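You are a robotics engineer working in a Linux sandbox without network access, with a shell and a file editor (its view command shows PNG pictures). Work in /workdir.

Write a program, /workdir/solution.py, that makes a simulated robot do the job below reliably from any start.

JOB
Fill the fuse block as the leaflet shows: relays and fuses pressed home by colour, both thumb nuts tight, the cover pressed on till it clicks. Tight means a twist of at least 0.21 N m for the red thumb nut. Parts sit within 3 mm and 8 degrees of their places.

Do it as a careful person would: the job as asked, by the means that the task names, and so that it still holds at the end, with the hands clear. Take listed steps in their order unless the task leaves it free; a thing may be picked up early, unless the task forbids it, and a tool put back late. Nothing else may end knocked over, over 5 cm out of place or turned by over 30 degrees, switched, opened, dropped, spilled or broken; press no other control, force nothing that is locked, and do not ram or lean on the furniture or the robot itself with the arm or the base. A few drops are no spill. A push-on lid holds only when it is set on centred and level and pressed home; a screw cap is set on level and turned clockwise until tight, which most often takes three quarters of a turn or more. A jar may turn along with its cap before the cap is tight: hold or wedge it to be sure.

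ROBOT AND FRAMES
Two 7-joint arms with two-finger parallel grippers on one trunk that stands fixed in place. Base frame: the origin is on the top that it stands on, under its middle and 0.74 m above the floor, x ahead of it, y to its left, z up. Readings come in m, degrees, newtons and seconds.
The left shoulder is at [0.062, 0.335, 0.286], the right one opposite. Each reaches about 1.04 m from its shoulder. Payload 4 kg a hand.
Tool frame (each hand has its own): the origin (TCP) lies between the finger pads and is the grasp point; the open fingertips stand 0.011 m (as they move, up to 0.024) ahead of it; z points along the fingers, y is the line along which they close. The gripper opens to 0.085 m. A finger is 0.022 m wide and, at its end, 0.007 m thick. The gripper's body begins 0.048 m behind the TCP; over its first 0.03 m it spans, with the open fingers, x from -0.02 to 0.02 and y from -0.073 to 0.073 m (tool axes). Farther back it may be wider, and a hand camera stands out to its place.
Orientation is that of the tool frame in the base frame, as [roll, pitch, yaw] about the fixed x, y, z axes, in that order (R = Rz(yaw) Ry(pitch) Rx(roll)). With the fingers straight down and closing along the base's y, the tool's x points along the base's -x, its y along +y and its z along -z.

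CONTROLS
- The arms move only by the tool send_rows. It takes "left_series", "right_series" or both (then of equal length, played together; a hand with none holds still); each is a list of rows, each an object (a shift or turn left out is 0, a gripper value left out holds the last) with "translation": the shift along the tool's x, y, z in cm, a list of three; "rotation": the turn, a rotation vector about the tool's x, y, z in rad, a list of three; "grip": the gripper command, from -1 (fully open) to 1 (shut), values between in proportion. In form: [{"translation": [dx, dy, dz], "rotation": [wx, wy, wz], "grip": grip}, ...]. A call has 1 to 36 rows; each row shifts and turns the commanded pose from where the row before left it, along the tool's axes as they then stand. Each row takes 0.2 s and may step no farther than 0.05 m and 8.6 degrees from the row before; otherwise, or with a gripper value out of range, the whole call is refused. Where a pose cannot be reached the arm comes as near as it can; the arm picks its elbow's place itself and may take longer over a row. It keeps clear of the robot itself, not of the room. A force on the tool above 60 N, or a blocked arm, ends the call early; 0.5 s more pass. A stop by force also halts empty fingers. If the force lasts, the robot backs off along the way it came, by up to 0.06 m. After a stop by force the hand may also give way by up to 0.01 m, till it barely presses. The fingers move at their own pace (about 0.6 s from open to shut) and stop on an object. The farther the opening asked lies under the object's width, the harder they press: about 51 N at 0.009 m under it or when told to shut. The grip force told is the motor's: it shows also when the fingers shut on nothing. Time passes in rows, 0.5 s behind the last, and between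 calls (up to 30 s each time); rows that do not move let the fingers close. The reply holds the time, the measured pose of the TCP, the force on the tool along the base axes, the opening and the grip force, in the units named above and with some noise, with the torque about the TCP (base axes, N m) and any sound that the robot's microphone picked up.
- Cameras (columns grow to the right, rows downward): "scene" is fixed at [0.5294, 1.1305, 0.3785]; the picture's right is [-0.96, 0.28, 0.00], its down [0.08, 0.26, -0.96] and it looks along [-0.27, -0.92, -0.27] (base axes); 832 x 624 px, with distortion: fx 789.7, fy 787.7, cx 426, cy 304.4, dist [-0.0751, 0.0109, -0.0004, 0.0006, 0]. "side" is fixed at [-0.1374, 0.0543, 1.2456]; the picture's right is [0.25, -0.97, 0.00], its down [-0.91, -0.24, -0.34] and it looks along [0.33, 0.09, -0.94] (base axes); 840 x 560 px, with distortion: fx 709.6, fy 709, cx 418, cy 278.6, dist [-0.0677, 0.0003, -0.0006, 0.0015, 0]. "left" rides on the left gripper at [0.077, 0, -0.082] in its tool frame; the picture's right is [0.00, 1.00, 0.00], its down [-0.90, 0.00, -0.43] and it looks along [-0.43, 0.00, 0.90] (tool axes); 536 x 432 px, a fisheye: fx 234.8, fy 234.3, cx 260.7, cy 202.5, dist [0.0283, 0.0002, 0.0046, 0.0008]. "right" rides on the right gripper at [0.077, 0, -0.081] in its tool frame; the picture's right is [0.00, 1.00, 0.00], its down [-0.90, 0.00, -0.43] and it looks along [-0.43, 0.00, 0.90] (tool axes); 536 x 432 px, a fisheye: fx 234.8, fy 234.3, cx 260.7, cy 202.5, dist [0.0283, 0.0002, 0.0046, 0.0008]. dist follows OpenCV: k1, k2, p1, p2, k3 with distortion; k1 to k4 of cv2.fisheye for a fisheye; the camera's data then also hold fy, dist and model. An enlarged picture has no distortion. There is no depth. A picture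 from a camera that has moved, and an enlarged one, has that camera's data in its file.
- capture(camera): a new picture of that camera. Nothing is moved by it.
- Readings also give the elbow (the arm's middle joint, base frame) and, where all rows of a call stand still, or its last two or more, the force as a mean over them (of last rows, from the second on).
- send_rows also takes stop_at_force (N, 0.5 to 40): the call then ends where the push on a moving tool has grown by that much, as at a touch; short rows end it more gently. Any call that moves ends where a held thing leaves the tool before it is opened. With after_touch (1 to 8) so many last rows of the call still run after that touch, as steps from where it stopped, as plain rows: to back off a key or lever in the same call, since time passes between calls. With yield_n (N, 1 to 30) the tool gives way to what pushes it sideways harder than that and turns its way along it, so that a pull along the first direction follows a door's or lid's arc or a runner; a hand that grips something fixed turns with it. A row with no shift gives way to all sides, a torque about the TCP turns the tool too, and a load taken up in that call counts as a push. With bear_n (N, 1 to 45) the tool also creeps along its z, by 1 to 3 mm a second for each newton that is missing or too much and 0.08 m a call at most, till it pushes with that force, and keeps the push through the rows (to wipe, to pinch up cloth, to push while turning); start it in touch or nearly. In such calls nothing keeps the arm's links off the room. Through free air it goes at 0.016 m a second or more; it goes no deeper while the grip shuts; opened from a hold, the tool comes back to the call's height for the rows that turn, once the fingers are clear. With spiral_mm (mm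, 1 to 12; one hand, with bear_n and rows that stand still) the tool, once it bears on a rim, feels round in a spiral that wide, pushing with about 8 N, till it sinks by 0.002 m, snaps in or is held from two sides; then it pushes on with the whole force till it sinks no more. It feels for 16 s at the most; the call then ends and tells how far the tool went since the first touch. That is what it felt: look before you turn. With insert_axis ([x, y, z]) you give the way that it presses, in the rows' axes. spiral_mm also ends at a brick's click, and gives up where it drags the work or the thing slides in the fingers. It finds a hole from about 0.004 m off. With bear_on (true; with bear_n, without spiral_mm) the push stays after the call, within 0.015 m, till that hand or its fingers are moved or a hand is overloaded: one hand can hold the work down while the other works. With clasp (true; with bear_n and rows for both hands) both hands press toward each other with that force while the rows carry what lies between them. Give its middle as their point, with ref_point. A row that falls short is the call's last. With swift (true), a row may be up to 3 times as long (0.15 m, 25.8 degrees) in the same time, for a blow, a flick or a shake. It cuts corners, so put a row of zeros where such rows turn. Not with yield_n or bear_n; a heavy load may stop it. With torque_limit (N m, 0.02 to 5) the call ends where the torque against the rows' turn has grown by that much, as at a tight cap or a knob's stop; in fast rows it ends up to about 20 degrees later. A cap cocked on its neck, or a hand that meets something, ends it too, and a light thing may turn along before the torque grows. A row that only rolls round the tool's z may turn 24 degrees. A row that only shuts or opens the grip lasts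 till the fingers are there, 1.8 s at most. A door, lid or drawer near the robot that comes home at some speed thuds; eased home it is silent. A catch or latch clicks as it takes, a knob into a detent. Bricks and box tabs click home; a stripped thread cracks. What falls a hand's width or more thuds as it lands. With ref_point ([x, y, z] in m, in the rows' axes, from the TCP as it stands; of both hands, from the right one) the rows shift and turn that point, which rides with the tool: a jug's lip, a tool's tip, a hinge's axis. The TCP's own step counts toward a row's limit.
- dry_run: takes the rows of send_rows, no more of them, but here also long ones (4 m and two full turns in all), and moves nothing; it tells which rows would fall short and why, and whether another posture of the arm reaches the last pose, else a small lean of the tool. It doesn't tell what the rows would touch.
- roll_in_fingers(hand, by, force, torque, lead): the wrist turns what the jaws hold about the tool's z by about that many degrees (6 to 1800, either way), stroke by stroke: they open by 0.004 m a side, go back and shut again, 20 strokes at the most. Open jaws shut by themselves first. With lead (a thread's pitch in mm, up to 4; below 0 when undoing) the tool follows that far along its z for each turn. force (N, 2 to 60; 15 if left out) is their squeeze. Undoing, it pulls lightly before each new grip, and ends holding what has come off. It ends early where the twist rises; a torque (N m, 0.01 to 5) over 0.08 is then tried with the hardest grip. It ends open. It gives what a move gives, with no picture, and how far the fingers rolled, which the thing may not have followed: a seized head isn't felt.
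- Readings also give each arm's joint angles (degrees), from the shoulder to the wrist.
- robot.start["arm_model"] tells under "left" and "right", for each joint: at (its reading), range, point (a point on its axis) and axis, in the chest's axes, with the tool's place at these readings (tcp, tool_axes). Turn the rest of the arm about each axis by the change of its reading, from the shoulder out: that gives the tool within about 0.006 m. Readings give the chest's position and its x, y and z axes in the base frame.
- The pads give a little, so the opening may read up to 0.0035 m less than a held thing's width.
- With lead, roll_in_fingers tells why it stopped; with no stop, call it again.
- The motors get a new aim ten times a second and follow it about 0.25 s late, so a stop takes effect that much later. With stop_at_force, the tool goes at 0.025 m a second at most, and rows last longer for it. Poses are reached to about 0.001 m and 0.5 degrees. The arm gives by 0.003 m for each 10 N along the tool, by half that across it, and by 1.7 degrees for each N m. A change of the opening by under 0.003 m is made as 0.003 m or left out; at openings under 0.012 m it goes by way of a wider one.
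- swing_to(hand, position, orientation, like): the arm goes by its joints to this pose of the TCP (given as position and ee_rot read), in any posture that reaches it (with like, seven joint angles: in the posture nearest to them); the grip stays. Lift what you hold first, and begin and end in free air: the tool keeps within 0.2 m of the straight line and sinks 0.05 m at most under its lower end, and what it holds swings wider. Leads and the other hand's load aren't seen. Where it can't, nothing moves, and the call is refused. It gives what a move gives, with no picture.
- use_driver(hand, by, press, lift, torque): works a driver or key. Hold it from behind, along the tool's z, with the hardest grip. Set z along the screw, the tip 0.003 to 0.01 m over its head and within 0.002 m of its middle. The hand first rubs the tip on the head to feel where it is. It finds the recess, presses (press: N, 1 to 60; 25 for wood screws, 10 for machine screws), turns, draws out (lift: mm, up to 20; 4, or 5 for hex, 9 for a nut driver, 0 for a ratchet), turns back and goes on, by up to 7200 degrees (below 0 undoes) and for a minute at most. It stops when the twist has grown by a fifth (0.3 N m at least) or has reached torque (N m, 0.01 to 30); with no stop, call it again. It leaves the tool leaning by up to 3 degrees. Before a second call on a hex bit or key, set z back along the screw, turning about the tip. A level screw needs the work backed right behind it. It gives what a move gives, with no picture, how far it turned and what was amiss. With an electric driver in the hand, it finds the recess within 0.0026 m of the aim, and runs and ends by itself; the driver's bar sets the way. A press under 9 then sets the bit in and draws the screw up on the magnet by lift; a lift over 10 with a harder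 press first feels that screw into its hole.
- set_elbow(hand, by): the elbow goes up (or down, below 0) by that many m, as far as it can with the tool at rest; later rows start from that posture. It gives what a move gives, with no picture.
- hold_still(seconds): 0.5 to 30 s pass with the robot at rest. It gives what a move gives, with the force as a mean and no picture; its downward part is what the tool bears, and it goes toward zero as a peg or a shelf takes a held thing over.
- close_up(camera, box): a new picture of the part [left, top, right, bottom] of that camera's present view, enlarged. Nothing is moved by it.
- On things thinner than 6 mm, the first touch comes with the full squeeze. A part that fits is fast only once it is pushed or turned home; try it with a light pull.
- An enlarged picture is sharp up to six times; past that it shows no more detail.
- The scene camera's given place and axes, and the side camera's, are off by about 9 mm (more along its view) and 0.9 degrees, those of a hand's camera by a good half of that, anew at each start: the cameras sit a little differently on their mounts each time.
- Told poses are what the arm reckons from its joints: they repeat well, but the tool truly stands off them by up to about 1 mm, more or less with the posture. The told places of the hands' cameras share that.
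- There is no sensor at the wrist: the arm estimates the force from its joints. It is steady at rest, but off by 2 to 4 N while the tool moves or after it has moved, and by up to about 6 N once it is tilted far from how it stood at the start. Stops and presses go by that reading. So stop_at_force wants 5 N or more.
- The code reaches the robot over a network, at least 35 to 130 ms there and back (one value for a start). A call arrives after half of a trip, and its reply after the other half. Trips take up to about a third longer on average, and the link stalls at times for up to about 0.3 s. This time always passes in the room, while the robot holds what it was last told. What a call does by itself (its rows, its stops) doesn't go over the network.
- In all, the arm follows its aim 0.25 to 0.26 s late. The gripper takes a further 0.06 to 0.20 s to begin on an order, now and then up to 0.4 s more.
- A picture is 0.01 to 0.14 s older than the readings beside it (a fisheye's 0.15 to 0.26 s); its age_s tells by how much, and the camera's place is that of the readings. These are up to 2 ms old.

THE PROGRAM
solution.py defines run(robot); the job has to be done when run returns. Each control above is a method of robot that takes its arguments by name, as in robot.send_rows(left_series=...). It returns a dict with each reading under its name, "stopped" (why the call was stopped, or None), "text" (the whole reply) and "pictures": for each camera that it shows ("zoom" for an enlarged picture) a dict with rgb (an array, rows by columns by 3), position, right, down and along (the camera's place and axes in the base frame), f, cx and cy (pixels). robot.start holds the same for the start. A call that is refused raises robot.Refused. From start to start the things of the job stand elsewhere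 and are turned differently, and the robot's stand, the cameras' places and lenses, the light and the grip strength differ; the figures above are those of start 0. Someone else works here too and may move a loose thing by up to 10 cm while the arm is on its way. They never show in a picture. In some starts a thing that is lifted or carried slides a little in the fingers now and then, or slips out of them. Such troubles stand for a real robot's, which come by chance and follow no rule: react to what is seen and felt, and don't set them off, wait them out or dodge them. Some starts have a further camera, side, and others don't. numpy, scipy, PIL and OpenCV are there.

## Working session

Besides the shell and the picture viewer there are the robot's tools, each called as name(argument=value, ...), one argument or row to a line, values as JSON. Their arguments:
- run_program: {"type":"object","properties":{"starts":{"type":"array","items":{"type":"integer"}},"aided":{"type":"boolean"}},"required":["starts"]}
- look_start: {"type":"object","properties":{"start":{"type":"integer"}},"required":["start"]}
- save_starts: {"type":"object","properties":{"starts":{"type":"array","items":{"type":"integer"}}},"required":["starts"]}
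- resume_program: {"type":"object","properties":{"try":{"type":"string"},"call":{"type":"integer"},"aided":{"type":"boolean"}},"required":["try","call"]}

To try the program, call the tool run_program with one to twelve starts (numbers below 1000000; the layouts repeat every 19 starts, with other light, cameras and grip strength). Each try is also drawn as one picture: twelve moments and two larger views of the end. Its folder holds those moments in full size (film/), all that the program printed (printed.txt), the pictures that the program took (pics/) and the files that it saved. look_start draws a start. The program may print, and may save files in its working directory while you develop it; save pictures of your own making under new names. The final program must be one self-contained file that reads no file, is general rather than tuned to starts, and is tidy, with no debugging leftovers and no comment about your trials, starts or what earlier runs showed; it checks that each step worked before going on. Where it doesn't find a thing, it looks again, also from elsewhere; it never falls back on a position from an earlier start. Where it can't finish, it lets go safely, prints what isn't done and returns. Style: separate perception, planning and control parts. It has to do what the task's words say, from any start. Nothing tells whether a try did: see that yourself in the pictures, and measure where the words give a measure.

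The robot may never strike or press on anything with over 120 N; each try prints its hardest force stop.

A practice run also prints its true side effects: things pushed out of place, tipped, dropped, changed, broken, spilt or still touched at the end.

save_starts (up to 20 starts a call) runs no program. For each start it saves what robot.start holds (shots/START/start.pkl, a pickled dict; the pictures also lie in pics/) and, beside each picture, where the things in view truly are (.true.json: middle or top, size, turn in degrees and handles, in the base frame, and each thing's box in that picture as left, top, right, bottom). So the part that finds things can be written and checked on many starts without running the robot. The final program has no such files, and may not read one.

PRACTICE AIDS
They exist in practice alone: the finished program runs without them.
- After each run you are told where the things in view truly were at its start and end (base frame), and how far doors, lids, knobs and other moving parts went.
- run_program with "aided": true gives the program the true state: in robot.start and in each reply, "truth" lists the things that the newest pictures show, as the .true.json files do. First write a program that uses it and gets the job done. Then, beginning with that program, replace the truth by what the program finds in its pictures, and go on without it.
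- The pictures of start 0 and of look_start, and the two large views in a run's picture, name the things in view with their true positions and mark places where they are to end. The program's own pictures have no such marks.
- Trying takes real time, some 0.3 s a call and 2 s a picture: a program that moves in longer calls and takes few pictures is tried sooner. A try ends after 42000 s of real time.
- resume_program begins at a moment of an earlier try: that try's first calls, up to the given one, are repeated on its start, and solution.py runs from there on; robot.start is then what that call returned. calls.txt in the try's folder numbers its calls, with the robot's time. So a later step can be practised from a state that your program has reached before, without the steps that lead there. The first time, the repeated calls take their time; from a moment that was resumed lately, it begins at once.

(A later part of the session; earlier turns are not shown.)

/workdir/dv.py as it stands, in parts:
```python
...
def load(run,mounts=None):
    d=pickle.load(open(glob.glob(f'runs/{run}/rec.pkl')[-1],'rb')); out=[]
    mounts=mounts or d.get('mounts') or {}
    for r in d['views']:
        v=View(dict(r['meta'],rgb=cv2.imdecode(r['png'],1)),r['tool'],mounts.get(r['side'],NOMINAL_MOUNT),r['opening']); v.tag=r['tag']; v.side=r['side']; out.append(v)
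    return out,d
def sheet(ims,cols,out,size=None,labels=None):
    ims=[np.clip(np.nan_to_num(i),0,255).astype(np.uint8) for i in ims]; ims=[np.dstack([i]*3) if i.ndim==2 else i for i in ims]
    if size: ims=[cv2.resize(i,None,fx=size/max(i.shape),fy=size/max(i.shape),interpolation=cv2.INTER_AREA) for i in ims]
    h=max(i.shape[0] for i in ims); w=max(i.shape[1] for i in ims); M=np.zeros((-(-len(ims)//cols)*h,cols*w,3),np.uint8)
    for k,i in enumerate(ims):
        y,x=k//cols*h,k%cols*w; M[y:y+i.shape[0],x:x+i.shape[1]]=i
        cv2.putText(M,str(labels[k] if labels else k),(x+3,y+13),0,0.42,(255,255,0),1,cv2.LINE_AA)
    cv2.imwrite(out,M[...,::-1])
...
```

```bash
cd /workdir && cat src/00_head.py src/10_frames.py src/20_things.py src/22_hand.py
```

```text
"""Fill the fuse block as its leaflet shows, with two arms and their hand cameras.

The parts of the program, in order: frames, the shapes of the things, perception,
planning, control and the job. Lengths are in metres (in millimetres where they are
multiplied by MM), angles in degrees and poses are 4 x 4 matrices in the base frame.
"""
import functools
import itertools
from dataclasses import dataclass, field

import cv2
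import numpy as np
from scipy.optimize import least_squares
from scipy.spatial import cKDTree
from scipy.spatial.transform import Rotation

MM = 1e-3
UP = np.array([0.0, 0.0, 1.0])


class Setback(Exception):
    """A step did not work out; it can be tried again after a new look."""
# ======================================================================================
# Frames
# ======================================================================================

def frame(position=(0, 0, 0), axes=np.eye(3)):
    pose = np.eye(4)
    pose[:3, :3], pose[:3, 3] = axes, position
    return pose


def shift(x=0.0, y=0.0, z=0.0):
    return frame((x, y, z))


def turn(axis, degrees):
    i, j = {'x': (1, 2), 'y': (2, 0), 'z': (0, 1)}[axis]
    c, s = np.cos(np.radians(degrees)), np.sin(np.radians(degrees))
    pose = np.eye(4)
    pose[i, i], pose[i, j], pose[j, i], pose[j, j] = c, -s, s, c
    return pose


def twist(motion):
    """The pose for a shift (first three numbers) and a rotation vector in radians."""
    return frame(motion[:3], cv2.Rodrigues(np.array(motion[3:], float))[0])


def invert(pose):
    return frame(-pose[:3, 3] @ pose[:3, :3], pose[:3, :3].T)


def carry(pose, points):
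    return np.asarray(points) @ pose[:3, :3].T + pose[:3, 3]


def rotation_of(pose):
    return Rotation.from_matrix(pose[:3, :3]).as_rotvec()


def heading_of(pose):
    return np.degrees(np.arctan2(pose[1, 0], pose[0, 0]))


def gap_between(a, b):
    """Distance and angle between two poses."""
    step = invert(a) @ b
    return np.linalg.norm(step[:3, 3]), np.degrees(np.linalg.norm(rotation_of(step)))


def between(a, b, share):
    step = invert(a) @ b
    return a @ twist(np.r_[step[:3, 3], rotation_of(step)] * share)


def straight(a, b, stride=0.04, swivel=8.0):
    """Poses on the straight way from a to b, the last being b."""
    distance, angle = gap_between(a, b)
    count = int(max(1, np.ceil(distance / stride), np.ceil(angle / swivel)))
    return [between(a, b, (i + 1) / count) for i in range(count)]


def unit(vectors):
    return vectors / np.maximum(np.linalg.norm(vectors, axis=-1, keepdims=True), 1e-12)


def downward(position, yaw, lean=0.0):
    """A tool pose with the fingers down and the camera on the side that yaw points to.

    A positive lean tips the fingers towards the camera's side.
    """
    return frame(position) @ turn('z', yaw) @ turn('x', 180) @ turn('y', lean)
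# ======================================================================================
# The shapes of the things
# ======================================================================================

class Solid:
    """A convex outline in the x-y plane, drawn out along z and then placed. Sizes in mm.

    Its role is 'body' (in the thing's colour), 'metal' or 'mark' (only seen, no bulk).
    """

    def __init__(self, outline, low, high, role='body', rounding=0.0, place=np.eye(4)):
        self.role, self.rounding = role, rounding * MM
        self.round = len(outline) > 8
        self.rings = [carry(place, np.c_[outline, np.full(len(outline), z)] * MM)
                      for z in (low, high)]
        self.axis = place[:3, 2]
        self.sides = unit(np.cross(np.roll(self.rings[0], -1, 0) - self.rings[0], self.axis))
        normals = np.vstack([self.sides, -self.axis, self.axis])
        anchors = np.vstack([self.rings[0], self.rings[0][0], self.rings[1][0]])
        self.planes = np.c_[normals, -(normals * anchors).sum(1)]

    def edges(self):
        """Each edge's ends, the normals of its two faces and whether it shows as a crease."""
        bottom, top = self.rings
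        for i, side in enumerate(self.sides):
            following = (i + 1) % len(self.sides)
            if self.role == 'mark':
                yield top[i], top[following], self.axis, self.axis, True
                continue
            yield top[i], top[following], side, self.axis, True
            yield bottom[i], bottom[following], side, -self.axis, True
            yield bottom[i], top[i], side, self.sides[i - 1], not self.round


def box(width, depth, low, high, x=0.0, y=0.0, **more):
    corners = np.array([[-1, -1], [1, -1], [1, 1], [-1, 1]])
    return Solid(corners * [width / 2, depth / 2] + [x, y], low, high, **more)


def disc(diameter, low, high, x=0.0, y=0.0, **more):
    angles = np.arange(24) * np.pi / 12
    return Solid(np.c_[np.cos(angles), np.sin(angles)] * diameter / 2 + [x, y], low, high, **more)


def pin(width, length, x=0.0, y=0.0, heading=0):
    half, end = width / 2, width / 2 - 0.75
    outline = [(-half, 0.2), (-half, 1.4 - length), (-end, -length),
               (end, -length), (half, 1.4 - length), (half, 0.2)]
    place = shift(x * MM, y * MM) @ turn('z', heading) @ turn('x', 90)
    return Solid(outline, -0.35, 0.35, 'metal', place=place)


class Shape:
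    """Some solids, with points along their edges that pictures can be matched against."""

    def __init__(self, solids, spacing=2.0):
        self.solids = solids
        bulk = [solid for solid in solids if solid.role != 'mark']
        count = max(len(solid.planes) for solid in bulk)
        self.planes = np.array([np.resize(solid.planes, (count, 4)) for solid in bulk])
        self.is_body = np.array([solid.role == 'body' for solid in bulk])
        self.corners = np.vstack([ring for solid in bulk for ring in solid.rings])
        body = np.vstack([ring for solid in bulk if solid.role == 'body' for ring in solid.rings])
        self.low, self.high = body.min(0), body.max(0)
        self.middle = (self.low + self.high) / 2
        self.radius = np.linalg.norm(self.corners - self.middle, axis=1).max()
        samples = []
        for solid in solids:
            owner = bulk.index(solid) if solid in bulk else -1
            for start, end, first, second, creased in solid.edges():
                length = np.linalg.norm(end - start)
                count = int(np.ceil(length / (spacing * MM)))
                inset = solid.rounding * (first + second) / (1 + first @ second)
                samples += [(start + (end - start) * (i + 0.5) / count - inset, (end - start) / length,
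                             first, second, solid.rounding, length / count, creased, owner)
                            for i in range(count)]
        (self.cores, self.tangents, self.firsts, self.seconds, self.roundings, self.lengths,
         self.creased, self.owners) = map(np.array, zip(*samples))

    def distances(self, points):
        """At least how far the points (in the shape's frame) are from it; inside is negative."""
        return (points @ self.planes[..., :3].transpose(0, 2, 1)
                + self.planes[:, None, :, 3]).max(2).min(0)

    def crossings(self, points, eye, grown=0.0):
        """Where the line from each point (0) to the eye (1) enters and leaves each solid."""
        at_point = points @ self.planes[..., :3].transpose(0, 2, 1) + self.planes[:, None, :, 3] - grown
        change = (self.planes[..., :3] @ eye + self.planes[..., 3] - grown)[:, None] - at_point
        share = -at_point / np.where(np.abs(change) < 1e-12, 1e-12, change)
        return (np.where(change <= -1e-12, share, -np.inf).max(2),
                np.where(change > -1e-12, share, np.inf).min(2))


@dataclass(frozen=True, eq=False)
class Kind:
    """A sort of part. Its frame lies in the middle of its body's underside, z up when fitted."""
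    name: str
    shape: Shape
    colours: tuple
    rests: tuple        # the ways in which it can lie on a level top
    twins: tuple        # turns about z after which it fits just as well
    hold_depth: float   # how far below its top the fingertips go to fit it
    engage: float       # how far above its seat it first meets the block

    @property
    def size(self):
        return self.shape.high - self.shape.low


def fuse_solids(width, depth, height, head, pitch, pin_width, pin_length):
    return [box(width, depth, 0, height - head + 0.5, rounding=0.3),
            box(width + 0.95, depth + 0.9, height - head, height, rounding=0.3),
            pin(pin_width, pin_length, -pitch), pin(pin_width, pin_length, pitch)]


UPRIGHT, HEAD_DOWN = np.eye(4), turn('x', 180)
ON_FACE, ON_EDGE = turn('x', 90), turn('y', 90)
RELAY_PINS = ((0, 7.9, 0), (-8.3, 0, 90), (8.3, 0, 90), (0, -8.3, 90))
RELAY_STRIPE = (21.5, 3.8, 9.6)     # length, width and distance from the middle

RELAY = Kind('relay', Shape([box(27.8, 27.8, 0, 25, rounding=1.2),
                             box(*RELAY_STRIPE[:2], 24, 25.1, y=RELAY_STRIPE[2], role='mark'),
                             *(pin(6.3, 11, *place) for place in RELAY_PINS)]),
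             ('black', 'grey', 'green'),
             (UPRIGHT, HEAD_DOWN, *(ON_FACE @ turn('z', roll) for roll in (0, 90, 180, 270))),
             (0,), 15 * MM, 11 * MM)
MAXI = Kind('maxi fuse', Shape(fuse_solids(28.2, 8.0, 21.6, 2.5, 8.13, 8.0, 12.6)),
            ('orange', 'blue', 'green', 'red'), (UPRIGHT, ON_FACE, ON_EDGE, HEAD_DOWN),
            (0, 180), 12 * MM, 12.6 * MM)
BLADE = Kind('blade fuse', Shape(fuse_solids(18.2, 4.2, 12.2, 1.9, 4.6, 5.2, 6.4), 1.5),
             ('red', 'blue', 'beige', 'yellow', 'green'), (UPRIGHT, ON_FACE, ON_EDGE, HEAD_DOWN),
             (0, 180), 7.5 * MM, 6.4 * MM)
MAIN = Kind('main fuse', Shape([box(28.7, 16.5, 0, 11, rounding=0.8),
                                box(67.5, 16, 5, 6, role='metal'),
                                *(disc(8.5, 5, 6.1, x, role='mark') for x in (-25.2, 25.2))]),
            ('teal',), (UPRIGHT, ON_FACE, HEAD_DOWN), (0, 180), 9 * MM, 18 * MM)
NUT = Kind('thumb nut', Shape([disc(27.6, 8, 18, rounding=0.6), disc(16, 0, 8.5),
                               disc(8.5, 17, 18.1, role='mark'),
                               disc(9.5, -1, 0.1, role='mark', place=HEAD_DOWN)]),
           ('red',), (UPRIGHT, HEAD_DOWN, ON_FACE, turn('x', 125)),
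           tuple(range(0, 360, 30)), 9 * MM, 17 * MM)
COVER = Kind('cover', Shape([box(70, 12.5, 56.5, 77, rounding=1.5),
                             box(264, 149, 0, 57, role='metal')], 5),
             ('black',), (UPRIGHT,), (0, 180), 17 * MM, 12 * MM)
LOOSE_KINDS = (MAIN, NUT, RELAY, MAXI, BLADE)


@dataclass(frozen=True, eq=False)
class Seat:
    """A place on the block: what belongs there, and its pose in the block's frame."""
    label: str
    kind: Kind
    colour: str
    pose: np.ndarray


def seat_row(kind, fillings, first, pitch, y, z):
    return [Seat(label, kind, colour, shift((first + i * pitch) * MM, y * MM, z * MM))
            for i, (label, colour) in enumerate(fillings)]


# The block's frame lies on the bench under the middle relay socket, with x along the rows
# and y towards the connector. The seats are in the order of the leaflet's steps.
SEATS = (
    seat_row(MAIN, [('125 A', 'teal')], 80.45, 0, -81, 39)
    + seat_row(NUT, [('inner stud', 'red'), ('outer stud', 'red')], 55.2, 50.5, -81, 45)
    + seat_row(RELAY, [('MAIN', 'black'), ('FUEL', 'grey'), ('FAN', 'green'),
                       ('START', 'black'), ('SPARK', 'grey')], -95, 47.5, 0, 48)
    + seat_row(MAXI, [('40 A', 'orange'), ('60 A', 'blue'), ('30 A', 'green'), ('50 A', 'red')],
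               -102, 38.65, -58.3, 49.4)
    + seat_row(BLADE, [('10 A', 'red'), ('15 A', 'blue'), ('5 A', 'beige'), ('20 A', 'yellow'),
                       ('15 A', 'blue'), ('30 A', 'green')], -108, 25.8, -95.05, 43.4)
    + seat_row(COVER, [('top', 'black')], 0, 0, -45, 24))

# For each kind of socket: its size and where its slots are, in mm.
SOCKETS = {RELAY: ((33, 33), [place[:2] for place in RELAY_PINS]),
           MAXI: ((34, 13.5), [(-8.13, 0), (8.13, 0)]),
           BLADE: ((23.5, 10.5), [(-4.6, 0), (4.6, 0)])}
SLOTS = np.vstack([carry(seat.pose, np.c_[SOCKETS[seat.kind][1], [-0.77] * len(SOCKETS[seat.kind][1])] * MM)
                   for seat in SEATS if seat.kind in SOCKETS])


def block_solids():
    solids = [box(248, 138, 23, 34, y=-45), box(258, 146, 0, 24, y=-45), box(64, 22, 2, 22, y=35),
              box(22, 24, 0, 5, -82, 38), box(22, 24, 0, 5, 82, 38)]
    for seat in SEATS:
        x, y, z = seat.pose[:3, 3] / MM
        if seat.kind in SOCKETS:
            solids.append(box(*SOCKETS[seat.kind][0], 33, z, x, y))
        elif seat.kind is NUT:
            solids += [disc(18, 33, 44, x, y), disc(7.7, 43, 62, x, y)]
    return solids


BLOCK = Shape(block_solids(), 6)
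TRAY_TOP = 18 * MM
TRAY = Shape([box(255, 167, 0, 18, rounding=1), disc(7, 17, 30, 74, -31), disc(7, 17, 30, 105.8, -60.5),
              box(10, 24, 17, 30, 59, 8), box(10, 24, 17, 30, 109.5, 8)], 6)


@dataclass(eq=False)
class Part:
    """A thing that has been seen, and how well its shape matched the pictures."""
    kind: Kind
    colour: str
    pose: np.ndarray
    quality: float = 0.0

    @property
    def middle(self):
        return carry(self.pose, self.kind.shape.middle)

    @property
    def body(self):
        return self.kind.shape, self.pose

    def __str__(self):
        return f'{self.colour} {self.kind.name}'
def tip_reach(opening):
    """How far the fingertips stand ahead of the tool's origin."""
    return np.sqrt(0.0571 ** 2 - (opening / 2 - 0.0049) ** 2) - 0.0325


def hand_shape(opening):
    return hand_shape_in_steps(round(opening / (0.5 * MM)))


@functools.cache
def hand_shape_in_steps(half_millimetres):
    """The gripper, its camera and the wrist in the tool's frame."""
    gap = half_millimetres / 4
    tip = tip_reach(2 * gap * MM) / MM
    solids = [box(40, 80, -95, -48), disc(84, -170, -80), disc(92, -300, -170),
              box(42, 46, -118, -76, 79), box(50, 92, -178, -132, 62), box(24, 50, -128, -78, -48)]
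    for side in (turn('z', 0), turn('z', 180)):
        sideways = side @ frame(axes=np.array([[0, 0, 1], [1, 0, 0], [0, 1, 0]]))
        knuckle = [(gap, tip - 40), (12, -62), (45, -75), (min(gap + 55, 73), tip - 88), (gap + 28, tip - 40)]
        solids += [box(22, 7, tip - 37.5, tip, y=gap + 3.5, place=side),
                   box(15, 7, tip - 42, tip - 6, y=gap + 10, place=side),
                   Solid(knuckle, -19.5, 19.5, place=sideways)]
    return Shape(solids, 4)
```

```bash
cd /workdir && cat src/30_view.py src/32_fit.py
```

```text
# ======================================================================================
# Perception: pictures
# ======================================================================================

NOMINAL_MOUNT = shift(0.077, 0, -0.0813) @ turn('z', 90) @ turn('x', -25.5)


class View:
    """A hand camera's picture, plain or enlarged, with the place it was taken from."""

    def __init__(self, picture, tool, mount, opening):
        self.rgb = picture['rgb']
        self.focal = np.array([picture['f'], picture.get('fy', picture['f'])])
        self.centre = np.array([picture['cx'], picture['cy']])
        self.fisheye = picture['dist'] if picture.get('model') == 'fisheye' else None
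        self.size = np.array(self.rgb.shape[1::-1])
        self.tool, self.opening = tool, opening
        self.camera = tool @ mount
        self.hands = [(hand_shape(opening), tool)]
        self.edge_maps = {}

    @property
    def eye(self):
        return self.camera[:3, 3]

    def project(self, points):
        local = (np.asarray(points) - self.eye) @ self.camera[:3, :3]
        if self.fisheye is None:
            return local[..., :2] / np.maximum(local[..., 2:], 1e-6) * self.focal + self.centre
        radius = np.maximum(np.linalg.norm(local[..., :2], axis=-1, keepdims=True), 1e-9)
        angle = np.arctan2(radius, local[..., 2:])
        bent = angle * np.polyval([*self.fisheye[::-1], 1], angle ** 2)
        return local[..., :2] / radius * bent * self.focal + self.centre

    def on_level(self, pixels, height):
        """Where the rays through these pixels of an enlarged picture meet a level plane."""
        flat = (np.asarray(pixels) - self.centre) / self.focal
        rays = np.concatenate([flat, np.ones_like(flat[..., :1])], -1) @ self.camera[:3, :3].T
        return self.eye + rays * (height - self.eye[2]) / rays[..., 2:]

    def scale(self, point):
        """Pixels per metre at a point."""
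        return self.focal[0] / ((point - self.eye) @ self.camera[:3, 2])

    def holds(self, pixels, border=0):
        return np.all((pixels >= border) & (pixels <= self.size - 1 - border), axis=-1)

    def edge_map(self, blur=0):
        """The colour gradients' tensor (xx, xy, yy), relative to the brightness around."""
        if blur not in self.edge_maps:
            if blur:
                self.edge_maps[blur] = cv2.GaussianBlur(self.edge_map(), (0, 0), blur)
            else:
                image = cv2.GaussianBlur(self.rgb.astype(np.float32), (0, 0), 0.8)
                level = cv2.blur(image.mean(2), (15, 15))[..., None] + 25
                x, y = (cv2.Sobel(image, -1, *order) / (8 * level) for order in ((1, 0), (0, 1)))
                self.edge_maps[0] = np.dstack([(x * x).sum(2), (x * y).sum(2), (y * y).sum(2)])
        return self.edge_maps[blur]


def pick_pixels(image, pixels):
    """The image's values at these (column, row) positions."""
    pixels = np.asarray(pixels, np.float32)
    flat = pixels.reshape(-1, 2)
    rows = -(-len(flat) // 1024)
    grid = np.resize(flat, (rows, min(len(flat), 1024), 2))
    values = cv2.remap(image, grid, None, cv2.INTER_LINEAR, borderMode=cv2.BORDER_REPLICATE)
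    return values.reshape(-1, *image.shape[2:])[:len(flat)].reshape(pixels.shape[:-1] + image.shape[2:])
# ======================================================================================
# Perception: fitting a shape to the edges in pictures
# ======================================================================================

def hidden(points, eye, bodies, grown=0.0):
    """Which of the points the bodies, pairs of shape and pose, keep from the eye."""
    result = np.zeros(len(points), bool)
    if not len(points):
        return result
    centre = points.mean(0)
    spread, way = np.linalg.norm(points - centre, axis=1).max(), unit(eye - centre)
    for shape, pose in bodies:
        if np.linalg.norm(np.cross(carry(pose, shape.middle) - centre, way)) < spread + shape.radius:
            back = invert(pose)
            enter, leave = shape.crossings(carry(back, points), carry(back, eye), grown)
            result |= ((enter < leave) & (leave > 0) & (leave < 1)).any(0)
    return result


class Outline:
    """The points of a placed shape's edges that a view should show."""

    def __init__(self, shape, pose, view, blockers=()):
        eye = carry(invert(pose), view.eye)
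        sight = unit(eye - shape.cores)
        first, second = (shape.firsts * sight).sum(1) > 0, (shape.seconds * sight).sum(1) > 0
        keep = np.flatnonzero((first != second) | (first & shape.creased))
        rim, owners = (first != second)[keep], shape.owners[keep]
        bisectors = unit(shape.firsts[keep] + shape.seconds[keep])
        across = np.cross(shape.tangents[keep], sight[keep])
        lengths = shape.lengths[keep] * np.linalg.norm(across, axis=1)
        across = unit(across) * np.where((across * bisectors).sum(1) < 0, -1, 1)[:, None]
        points = shape.cores[keep] + shape.roundings[keep, None] * np.where(rim[:, None], across, bisectors)
        enter, leave = shape.crossings(points, eye)
        others = (enter < leave) & (owners != np.arange(len(enter))[:, None])
        on_body = shape.is_body[owners] & (owners >= 0)
        rim &= ~(others & (shape.is_body[:, None] == on_body)).any(0)
        points, across = carry(pose, points), across @ pose[:3, :3].T
        pixels = view.project(points)
        unhidden = ~(others & (leave > 0)).any(0)
        seen = unhidden & view.holds(pixels, 3)
        seen[seen] = ~hidden(points[seen] + 0.5 * MM * unit(view.eye - points[seen]), view.eye, blockers)
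        self.in_sight = lengths[seen & on_body].sum() / max(lengths[unhidden & on_body].sum(), 1e-9)
        self.view, self.points, self.across, self.pixels = view, points[seen], across[seen], pixels[seen]
        self.body_rim = (rim & on_body)[seen]
        self.weights = (lengths * np.where(rim, 1.0, 0.5))[seen] / MM
        step = view.project(self.points + self.across * 0.1 * MM) - self.pixels
        self.normals, self.scales = unit(step), np.linalg.norm(step, axis=1) / (0.1 * MM)

    def strength(self, offsets, blur=0.0):
        """How clearly (0 to 1) an edge runs the right way, at pixel offsets from the points."""
        xx, xy, yy = np.moveaxis(pick_pixels(self.view.edge_map(blur), self.pixels[:, None] + offsets), -1, 0)
        x, y = self.normals.T[..., None]
        contrast = np.sqrt(np.maximum((xx - yy) * (x * x - y * y) + 4 * xy * x * y, 0))
        return contrast / (contrast + 0.04)

    def match(self, reach):
        """How far outside each point the picture's edge lies, and how clear that edge is."""
        span = max(reach * np.median(self.scales), 1.5)
        steps = np.arange(-np.ceil(1.5 * span) - 1, np.ceil(1.5 * span) + 2)
        profile = self.strength(self.normals[:, None] * steps[:, None])
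        before, here, after = profile[:, :-2], profile[:, 1:-1], profile[:, 2:]
        peaks = here * (here >= before) * (here >= after)
        best = np.argmax(peaks * np.exp(-0.5 * (steps[1:-1] / span) ** 2), axis=1)
        before, here, after, peaks = (a[np.arange(len(best)), best] for a in (before, here, after, peaks))
        fraction = np.clip(0.5 * (after - before) / np.maximum(2 * here - before - after, 1e-6), -0.5, 0.5)
        return (steps[1:-1][best] + fraction) / self.scales, peaks

    def support(self):
        """For each point, 0 to 1: the picture has a clear edge right there."""
        offsets, clarity = self.match(0.6 * MM)
        tolerance = np.where(self.body_rim, 0.3, 0.45) * MM + 0.6 / self.scales
        return np.clip(clarity / 0.6, 0, 1) * np.exp(-0.5 * (offsets / tolerance) ** 2)


def fit_pose(shape, pose, views, spread, blockers=(), axes=np.eye(3), reaches=(3, 2, 1.2, 0.7, 0.5)):
    """Move a shape onto the edges that the views show.

    spread: how far it may be off, in mm along and in degrees about the given axes.
    """
    pivot = frame(carry(pose, shape.middle), axes)
    prior = 1 / np.r_[np.array(spread[:3]) * MM, np.radians(spread[3:])] ** 2
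    motion, now = np.zeros(6), pose
    for reach in np.array(reaches) * MM:
        slopes, offsets, weights = [np.zeros((0, 6))], [[]], [[]]
        for view in views:
            outline = Outline(shape, now, view, [*blockers, *view.hands])
            if len(outline.points):
                offset, clarity = outline.match(reach)
                lever = np.cross(outline.points - carry(now, shape.middle), outline.across)
                slopes.append(np.c_[outline.across @ axes, lever @ axes])
                offsets.append(offset)
                weights.append(outline.weights * clarity ** 2 / (0.4 * MM + 1.5 / outline.scales) ** 2)
        slopes, offsets, weights = map(np.concatenate, (slopes, offsets, weights))
        step = np.zeros(6)
        for _ in range(5):
            trust = weights / (1 + ((slopes @ step - offsets) / (0.4 * reach)) ** 2)
            step = np.linalg.solve(slopes.T * trust @ slopes + np.diag(prior),
                                   slopes.T @ (trust * offsets) - prior * motion)
        motion = motion + step
        now = pivot @ twist(motion) @ invert(pivot) @ pose
    return now


@dataclass
class Agreement:
    """How well a placed shape agrees with some views."""
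    rim: float        # the share of its body's visible outline that the pictures show
    gain: float       # mm of edges that are there, less those that are not
    in_sight: float   # the share of its body's edges that the best view can see


def agreement(shape, pose, views, blockers=()):
    shown = rim = gain = in_sight = 0.0
    for view in views:
        outline = Outline(shape, pose, view, [*blockers, *view.hands])
        if len(outline.points):
            support = outline.support()
            shown += (outline.weights * support)[outline.body_rim].sum()
            rim += outline.weights[outline.body_rim].sum()
            gain += outline.weights @ (support - 0.4)
            in_sight = max(in_sight, outline.in_sight)
    return Agreement(shown / max(rim, 1.0), gain, in_sight)


def slide_onto_edges(shape, pose, view, reach, blockers=()):
    """The best level shift of a shape within some reach, and what it gains."""
    outline = Outline(shape, pose, view, blockers)
    if len(outline.points) < 5:
        return pose, -np.inf
    middle = carry(pose, shape.middle)
    grid = np.linspace(-reach, reach, 13)
    shifts = np.array([(x, y, 0) for x in grid for y in grid])
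    blur = max(1, round(0.4 * (grid[1] - grid[0]) * view.scale(middle)))
    gains = outline.weights @ (outline.strength(view.project(middle + shifts) - view.project(middle), blur) - 0.3)
    return frame(shifts[gains.argmax()]) @ pose, gains.max()
```

```bash
cd /workdir && cat src/40_kin.py src/60_control.py dev/rec.py dev/t_survey.py dv.py
```

```text
# ======================================================================================
# Planning: the arms' postures
# ======================================================================================

class Chain:
    """One arm as a chain of seven joint axes. Joint angles are in degrees."""

    def __init__(self, model, chest):
        self.at = np.array(model['at'])
        self.low, self.high = np.array(model['range']).T
        self.points = carry(chest, model['point'])
        self.axes = unit(np.array(model['axis']) @ chest[:3, :3].T)
        tool_axes = Rotation.from_matrix(np.array(model['tool_axes']).T).as_matrix()
        self.tool = chest @ frame(model['tcp'], tool_axes)
        self.crosses = [np.cross(np.eye(3), axis) for axis in self.axes]
        self.stretched, points, axes = self.forward(np.zeros(7))
        self.signs = np.sign(axes[range(7), [2, 1, 2, 1, 2, 1, 2]])
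        self.shoulder = np.r_[points[0, :2], points[1, 2]]
        self.links = np.diff([*points[1::2, 2], self.stretched[2, 3]])

    def forward(self, joints):
        """The tool's pose, and a point and the axis of each joint."""
        axes_now, origin = np.eye(3), np.zeros(3)
        points, axes = np.empty((7, 3)), np.empty((7, 3))
        for i, angle in enumerate(np.radians(joints - self.at)):
            cross = self.crosses[i]
            points[i], axes[i] = axes_now @ self.points[i] + origin, axes_now @ self.axes[i]
            axes_now = axes_now @ (np.eye(3) + np.sin(angle) * cross
                                   + (1 - np.cos(angle)) * cross @ cross)
            origin = points[i] - axes_now @ self.points[i]
        return frame(origin, axes_now) @ self.tool, points, axes

    def rough_postures(self, pose, swivel):
        """The postures of an arm without side offsets, for a given third joint angle."""
        upper, fore, hand = self.links
        wrist = pose[:3, 3] - pose[:3, 2] * hand - self.shoulder
        bend = (wrist @ wrist - upper ** 2 - fore ** 2) / (2 * upper * fore)
        if abs(bend) > 1:
            return []
        elbow = np.arccos(bend)
        a, b, c = carry(turn('z', swivel), [fore * np.sin(elbow), 0, upper + fore * bend])
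        if abs(wrist[2]) > np.hypot(a, c):
            return []
        lift = np.arccos(wrist[2] / np.hypot(a, c)) - np.arctan2(a, c)
        pan = np.arctan2(wrist[1], wrist[0]) - np.arctan2(b, a * np.cos(lift) + c * np.sin(lift))
        pan, lift, elbow = np.degrees([pan, lift, elbow])
        forearm = turn('z', pan) @ turn('y', lift) @ turn('z', swivel) @ turn('y', elbow)
        rest = forearm[:3, :3].T @ pose[:3, :3] @ self.stretched[:3, :3].T
        roll, pitch, spin = np.degrees([np.arctan2(rest[1, 2], rest[0, 2]),
                                        np.arccos(np.clip(rest[2, 2], -1, 1)),
                                        np.arctan2(rest[2, 1], -rest[2, 0])])
        return [(np.array([pan, lift, swivel, elbow, *wrist_joints]) * self.signs + 180) % 360 - 180
                for wrist_joints in ((roll, pitch, spin), (roll + 180, -pitch, spin + 180))]

    def polish(self, joints, pose):
        """The nearby posture that reaches the pose exactly, or None."""
        for _ in range(6):
            now, points, axes = self.forward(joints)
            error = np.r_[pose[:3, 3] - now[:3, 3], now[:3, :3] @ rotation_of(invert(now) @ pose)]
            if np.abs(error).max() < 3e-4:
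                return joints
            jacobian = np.vstack([np.cross(axes, now[:3, 3] - points).T, axes.T])
            joints = joints + np.degrees(
                jacobian.T @ np.linalg.solve(jacobian @ jacobian.T + 1e-5 * np.eye(6), error))
        return None

    def strain(self, joints):
        """How awkward a posture is: near a joint's end, near a singularity or twisted."""
        room = np.minimum(joints - self.low, self.high - joints)
        if room.min() < 3:
            return np.inf
        return (np.sum(np.maximum(0, 16 - room) ** 2) / 20 + abs(joints[2]) / 12
                + max(0, 25 - abs(joints[5])) / 5 + max(0, 30 - joints[3]) / 5
                + 4 * (joints[5] < 0))

    def posture(self, pose):
        """The easiest posture for a tool pose and its strain; (None, inf) out of reach."""
        found = []
        for swivels in ((0,), (-20, 20, -40, 40, -60, 60)):
            found += [q for swivel in swivels for q in self.rough_postures(pose, swivel)]
            found.sort(key=self.strain)
            if not found or self.strain(found[0]) < 2:
                break
        joints = self.polish(found[0], pose) if found else None
        if joints is None or self.strain(joints) == np.inf:
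            return None, np.inf
        return joints, self.strain(joints)

    def sweep(self, start, end):
        """The tool's poses while the joints go evenly from one posture to another."""
        count = int(np.abs(end - start).max() // 2) + 1
        return [self.forward(start + (end - start) * (i + 1) / count)[0] for i in range(count)]
# ======================================================================================
# Control
# ======================================================================================

class Link:
    """The robot and its newest readings."""

    def __init__(self, robot):
        self.robot = robot
        self.reading = robot.start

    def act(self, control, **arguments):
        self.reading = getattr(self.robot, control)(**arguments)
        return self.reading


class Arm:
    """One arm with its gripper. It keeps track of the pose that the arm was last told."""

    def __init__(self, link, side):
        start = link.robot.start
        chest = frame(start['chest position'], np.array(start['chest axes']).T)
        self.link, self.side = link, side
        self.outward = 1 if side == 'left' else -1
        self.chain = Chain(start['arm_model'][side], chest)
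        self.aim = self.pose
        self.aim_known = False

    def read(self, name):
        return self.link.reading[f'{self.side}_{name}']

    @property
    def pose(self):
        axes = Rotation.from_euler('xyz', self.read('ee_rot'), degrees=True).as_matrix()
        return frame(self.read('position'), axes)

    @property
    def joints(self):
        return np.array(self.read('joint angles'))

    @property
    def opening(self):
        return self.read('opening')

    def lose_aim(self):
        self.aim, self.aim_known = self.pose, False

    def rows_for(self, poses):
        steps = [invert(a) @ b for a, b in zip([self.aim] + poses, poses)]
        return [{'translation': (step[:3, 3] * 100).tolist(),
                 'rotation': rotation_of(step).tolist()} for step in steps]

    def follow(self, poses, opening=None, **options):
        """Send the tool through the poses; returns why it was stopped, or None."""
        for first in range(0, len(poses), 36):
            batch = poses[first:first + 36]
            rows = self.rows_for(batch)
            if opening is not None:
                rows[0]['grip'] = float(np.clip(1 - opening / 0.0425, -1, 1))
            stopped = self.link.act('send_rows', **{f'{self.side}_series': rows}, **options)['stopped']
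            self.aim = batch[-1]
            distance, angle = gap_between(self.aim, self.pose)
            if stopped or 'bear_n' in options or distance > 4 * MM or angle > 2:
                self.lose_aim()
            if stopped:
                return stopped
        return None

    def slide(self, goal, stride=0.04, rest=0, **options):
        return self.follow(straight(self.aim, goal, stride) + [goal] * rest, **options)

    def grip(self, opening):
        self.follow([self.aim], opening)

    def swing(self, goal, joints):
        angles = Rotation.from_matrix(goal[:3, :3]).as_euler('xyz', degrees=True)
        try:
            reply = self.link.act('swing_to', hand=self.side, position=goal[:3, 3].tolist(),
                                  orientation=angles.tolist(), like=joints.tolist())
        except self.link.robot.Refused as refusal:
            raise Setback(f'the {self.side} arm cannot swing there: {refusal}') from None
        self.aim, self.aim_known = goal, True
        if reply['stopped']:
            self.lose_aim()
            raise Setback(f"the {self.side} arm was stopped: {reply['stopped']}")


def thinned(start, poses, stride=0.045, swivel=8.3):
    """As few of the closely spaced poses as the length of a row allows."""
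    kept = [start]
    for pose, following in zip(poses, poses[1:] + [None]):
        if following is not None:
            distance, angle = gap_between(kept[-1], following)
            if distance < stride and angle < swivel:
                continue
        kept += straight(kept[-1], pose, stride, swivel)
    return kept[1:]
import pickle as _pk
_REC=[]
def record(tag,pic,arm):
    meta={k:v for k,v in pic.items() if k!='rgb'}
    _REC.append(dict(tag=tag,meta=meta,png=cv2.imencode('.png',pic['rgb'])[1],tool=arm.pose,opening=arm.opening,side=arm.side,joints=arm.joints))
def save_rec(**more): _pk.dump(dict(views=_REC,**more),open('rec.pkl','wb'))
def travel(a,goal):
    q,c=a.chain.posture(goal)
    a.swing(goal,q); a.follow([goal]*2)
def shoot(a,tag,target=None,width=None):
    r=a.link.robot
    if target is None: pic=r.capture(camera=a.side)['pictures'][a.side]
    else:
        v=View(r.start['pictures'][a.side],a.pose,NOMINAL_MOUNT,0)
        u=v.project(target); half=v.focal[0]*np.arctan(width/2/np.linalg.norm(target-v.eye))
        box=np.r_[np.maximum(u-half,0),np.minimum(u+half,v.size-1)]
        if (box[2:]-box[:2]).min()<20: return
        pic=r.close_up(camera=a.side,box=[int(x) for x in box])['pictures']['zoom']
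    record(tag,pic,a)
def run(robot):
    link=Link(robot); L=Arm(link,'left'); R=Arm(link,'right')
    for a in (R,L): travel(a,downward([0.36,0.57*a.outward,0.34],0))
    for a in (R,L):
        o=a.outward
        for (x,y),tiles in(((0.36,0.57),[(0.3,0.6),(0.5,0.6)]),((0.38,0.28),[(0.3,0.4),(0.5,0.4),(0.3,0.2),(0.5,0.2)]),((0.38,0.05),[(0.3,0.0),(0.5,0.0)]),((0.12,0.075),[(0.1,0.2),(0.1,0.0)]),((0.25,0.55),[(0.13,0.45)])):
            travel(a,downward([x,y*o,0.34],0))
            shoot(a,'wide')
            for tx,ty in tiles: shoot(a,'tile',np.array([tx,ty*o,0.01]),0.27)
        travel(a,downward([0.36,0.57*o,0.34],0))
    save_rec(truth=robot.start.get('truth'))
import pickle,glob,json,numpy as np,cv2
from lib import *
np.set_printoptions(precision=2,suppress=True,linewidth=170)
def load(run,mounts=None):
    d=pickle.load(open(glob.glob(f'runs/{run}/rec.pkl')[-1],'rb')); out=[]
    mounts=mounts or d.get('mounts') or {}
    for r in d['views']:
        v=View(dict(r['meta'],rgb=cv2.imdecode(r['png'],1)),r['tool'],mounts.get(r['side'],NOMINAL_MOUNT),r['opening']); v.tag=r['tag']; v.side=r['side']; out.append(v)
    return out,d
def sheet(ims,cols,out,size=None,labels=None):
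    ims=[np.clip(np.nan_to_num(i),0,255).astype(np.uint8) for i in ims]; ims=[np.dstack([i]*3) if i.ndim==2 else i for i in ims]
    if size: ims=[cv2.resize(i,None,fx=size/max(i.shape),fy=size/max(i.shape),interpolation=cv2.INTER_AREA) for i in ims]
    h=max(i.shape[0] for i in ims); w=max(i.shape[1] for i in ims); M=np.zeros((-(-len(ims)//cols)*h,cols*w,3),np.uint8)
    for k,i in enumerate(ims):
        y,x=k//cols*h,k%cols*w; M[y:y+i.shape[0],x:x+i.shape[1]]=i
        cv2.putText(M,str(labels[k] if labels else k),(x+3,y+13),0,0.42,(255,255,0),1,cv2.LINE_AA)
    cv2.imwrite(out,M[...,::-1])
def truth(start):
    th={}
    for f in sorted(glob.glob(f'shots/{start%19}/pics/*.true.json')):
        for t in json.load(open(f))['things']: th[(t['name'],tuple(t['centre']))]=t
    return list(th.values())
def draw(v,bodies,im=None,blockers=(),col=(255,0,255),up=1):
    im=(cv2.resize(v.rgb,None,fx=up,fy=up,interpolation=cv2.INTER_CUBIC) if im is None else im).copy()
    for shape,pose in bodies:
        o=Outline(shape,pose,v,blockers)
        for u,n,r in zip((o.pixels+0.5)*up-0.5,o.normals,o.body_rim):
            t=np.array([-n[1],n[0]])*1.5
            cv2.line(im,tuple(((u-t)*16).astype(int)),tuple(((u+t)*16).astype(int)),col if r else (0,255,255),1,cv2.LINE_AA,4)
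    return im
X14=np.load('/workdir/cal14.npy'); M14=NOMINAL_MOUNT@twist(X14[:6]/1000); B14=shift(X14[6]/1000,X14[7]/1000)@turn('z',X14[8])
def old7(): 
    out=[]
    for n,z,(p,R),w in pickle.load(open('runs/007_start14/views.pkl','rb')):
        v=View(z,frame(p,R),M14,w if np.isscalar(w) else 0.085); v.tag=n; out.append(v)
    return out
```

View /workdir/start0/pics/000_side.png

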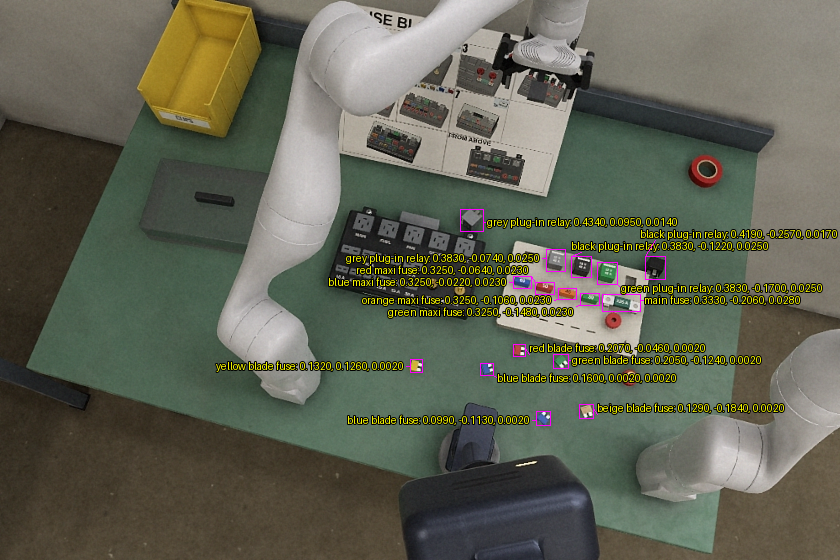

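```bash
cd /workdir && cat > /tmp/a.py <<'E'
from dv import *
V,d=load('010_start0')
print([(i,v.tag,v.side,v.rgb.shape) for i,v in enumerate(V)])
sheet([v.rgb for v in V[:16]],4,'v/a.png',size=440)
E
PYTHONPATH=. python /tmp/a.py; cat old/ba0.py | head -60; cat dev/t_hand.py
```

```text
import pickle,numpy as np,cv2
from scipy.spatial.transform import Rotation as Rot
from scipy.optimize import least_squares
from scipy.spatial import cKDTree
np.set_printoptions(precision=2,suppress=True,linewidth=160)
d=pickle.load(open('runs/006_start14/block_views.pkl','rb'))
def slots(z,dist):
    g=cv2.cvtColor(z['rgb'],cv2.COLOR_RGB2GRAY).astype(np.float32)
    ppm=z['f']/dist/1000
    g=cv2.GaussianBlur(g,(0,0),0.7)
    k=int(4.5*ppm)|1
    bg=cv2.morphologyEx(g,cv2.MORPH_CLOSE,cv2.getStructuringElement(cv2.MORPH_ELLIPSE,(k,k)))
    r=1-g/np.maximum(bg,1)
    n,lab,st,c=cv2.connectedComponentsWithStats((r>0.35).astype(np.uint8))
    out=[]
    for i in range(1,n):
        a=st[i,4]/ppm**2
        if not 3<a<45: continue
        x,y,w,h=st[i,:4]
        if x<3 or y<3 or x+w>532 or y+h>532: continue
        m=lab==i
        ring=cv2.dilate(m.astype(np.uint8),np.ones((k,k),np.uint8)).astype(bool)&~cv2.dilate(m.astype(np.uint8),np.ones((k//2|1,k//2|1),np.uint8)).astype(bool)
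        v=g[ring]
        if np.percentile(v,10)<0.75*np.median(v) or np.median(v)<70 or np.median(v)>170: continue
        ys,xs=np.nonzero(m); w_=r[m]-0.3
        out.append([xs@w_/w_.sum(),ys@w_/w_.sum()])
    return np.array(out).reshape(-1,2)
V=[]
for z,(p,R) in d:
    A=np.array([z['right'],z['down'],z['along']]).T; A=Rot.from_matrix(A).as_matrix()
    uv=slots(z,z['position'][2]-0.045)
    V.append(dict(uv=uv,c=z['position'],A=A,f=z['f'],c0=np.array([z['cx'],z['cy']]),p=p,R=R))
print([len(v['uv']) for v in V])
pickle.dump(V,open('ba_views.pkl','wb'))
img=np.full((900,1400,3),255,np.uint8)
for j,v in enumerate(V):
    r=np.c_[(v['uv']-v['c0'])/v['f'],np.ones(len(v['uv']))]@v['A'].T
    P=v['c']+r*((0.036-v['c'][2])/r[:,2])[:,None]
    col=[int(x) for x in cv2.applyColorMap(np.uint8([[j//4*32]]),cv2.COLORMAP_HSV)[0,0]]
    for q in P: cv2.circle(img,(int((0.37-q[1])*5000),int((0.42-q[0])*5000)),3,col,-1)
cv2.imwrite('v/a.png',img)
import warnings; warnings.simplefilter('ignore')
def tip(w): return 0.0105+np.sqrt(0.0571**2-(w/2-0.0049)**2)-0.043
def err(a,tag,goal=None):
    g=a.aim if goal is None else goal
    print(tag,a.side,'t %.1f'%a.link.reading['t'],'err',np.round((a.pose[:3,3]-g[:3,3])*1000,1),'ang %.2f'%gap_between(a.pose,g)[1],'F',a.read('force'),'w',a.opening,a.read('gripper_force'),'j',np.round(a.joints),a.link.reading['stopped'] or '')
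def go(a,goal,opening=None):
    q,c=a.chain.posture(goal)
    poses=thinned(a.aim,a.chain.sweep(a.joints,q)[:-1]+[goal])
    a.follow(poses,opening); err(a,'go',goal)
    if not a.aim_known or np.abs(a.joints-q).max()>25: a.swing(goal,q); err(a,' sw')
def zoom(a,half=60,c=(262,240)):
    a.link.robot.close_up(camera=a.side,box=[c[0]-half,c[1]-half,c[0]+half,c[1]+half])
def run(robot):
    link=Link(robot); L=Arm(link,'left'); R=Arm(link,'right')
    for a in (L,R):
        g=downward([0.33,0.58*a.outward,0.30],45*a.outward); a.swing(g,a.chain.posture(g)[0]); err(a,'home')
    L.swing(L.aim,L.joints); err(L,'null swing')
    Bk=frame([0.35799,0.23982,0])@turn('z',-90.18)
    for X,Y in((0,0),(21,-95),(95,0),(-30,-95)):
        g=Bk@downward([X*MM,Y*MM,0.10],0)
        go(L,shift(z=0.05)@g); L.slide(g,0.02); err(L,'  down')
        e=L.pose[:3,3]-g[:3,3]
        L.slide(shift(z=0.008)@g); L.slide(g,0.004); err(L,'  again',g); e=L.pose[:3,3]-g[:3,3]
        g2=frame(-e)@g
        L.slide(shift(z=0.008)@g2); L.slide(g2,0.004); err(L,'  corr',g)
        L.slide(shift(z=-0.008)@g2,0.002); err(L,'  lower',shift(z=-0.008)@g)
        L.slide(shift(z=0.05)@g)
    go(L,downward([0.33,0.58,0.25],45))
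    def E(t,r): return frame(np.array(t)*MM,Rotation.from_euler('xyz',r,degrees=True).as_matrix())
    for name,P,w,d,h,edge,depth,low in(('blade',E([151.04,62.46,2.4],[88,0,-156.56]),18.2,5.1,12.2,5.5,5.3,0.8),('maxi',E([352.51,82.95,4.27],[88.7,0,-77.04]),28.2,8.9,21.6,12,12,1.0),('relay',E([469.17,-33.51,14.0],[90,0,72.4]),28,28,25,13,16,5)):
        c=carry(P,[0,0,(edge-11)*MM]); yaw=np.degrees(np.arctan2(-P[1,2],-P[0,2]))
        G=downward([c[0],c[1],low*MM+tip(w*MM)],yaw)
        print(name,'yaw',yaw,R.chain.posture(G))
        if R.chain.posture(G)[0] is None: continue
        go(R,shift(z=0.15)@G,(w+8)*MM); R.slide(shift(z=0.02)@G); R.slide(G,0.005); err(R,'at'); zoom(R)
        R.grip(0); err(R,'shut'); held=invert(R.pose)@P; zoom(R)
        R.slide(shift(z=0.15)@G,0.03,rest=2); err(R,'up'); zoom(R)
        H=downward([0.33,0.05,0.2],-90,-45); go(R,H)
        best=None
        for yaw in (0,180):
            T=R.pose@held@downward([0,0,(h-depth)*MM+tip(d*MM)],yaw); q,cst=L.chain.posture(T); print('taker',yaw,q,cst)
            if best is None or cst<best[0]: best=(cst,T)
        T=best[1]
        go(L,T@shift(z=-0.15),(d+10)*MM); L.slide(T@shift(z=-0.04),rest=2); err(L,'near'); zoom(L,60,(262,200))
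        L.slide(T@shift(z=-0.01),0.01); err(L,'nearer');err(R,'    ');  L.slide(T,0.003,rest=2); err(L,'at'); err(R,'  '); print(link.reading['text'][-300:]); zoom(L); zoom(R)
        L.grip(0); err(L,'shut'); err(R,'    '); zoom(L)
        R.grip((w+8)*MM); err(R,'open'); R.slide(R.aim@shift(z=-0.03),0.01,rest=2); zoom(R,60,(262,200)); zoom(L); R.slide(R.aim@shift(z=-0.08))
        go(R,downward([0.33,-0.5,0.25],-45))
        X,Y,Z,pin={'blade':(-56.4,-95.05,43.4,6.4),'maxi':(-63.35,-58.3,49.4,12.6),'relay':(95,0,48,11)}[name]
        S=Bk@downward([X*MM,Y*MM,(Z+h-depth)*MM+tip(d*MM)],0)
        go(L,shift(z=0.08)@S); L.slide(shift(z=(pin+2)*MM)@S,0.02,rest=2); err(L,'hover'); zoom(L)
        L.follow([L.aim]*10,bear_n=12); err(L,'bear12',S); print(link.reading['text'][-200:])
        L.follow([L.aim]*10,bear_n=35); err(L,'bear35',S); print(link.reading['text'][-200:]); zoom(L)
        L.grip((d+8)*MM); L.slide(shift(z=0.1)@L.aim); go(L,downward([0.33,0.58,0.25],45))Traceback (most recent call last):
  File "/tmp/a.py", line 1, in <module>
    from dv import *
  File "/workdir/dv.py", line 1, in <module>
    import pickle,glob,json,numpy as np,cv2
ModuleNotFoundError: No module named 'cv2'
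```

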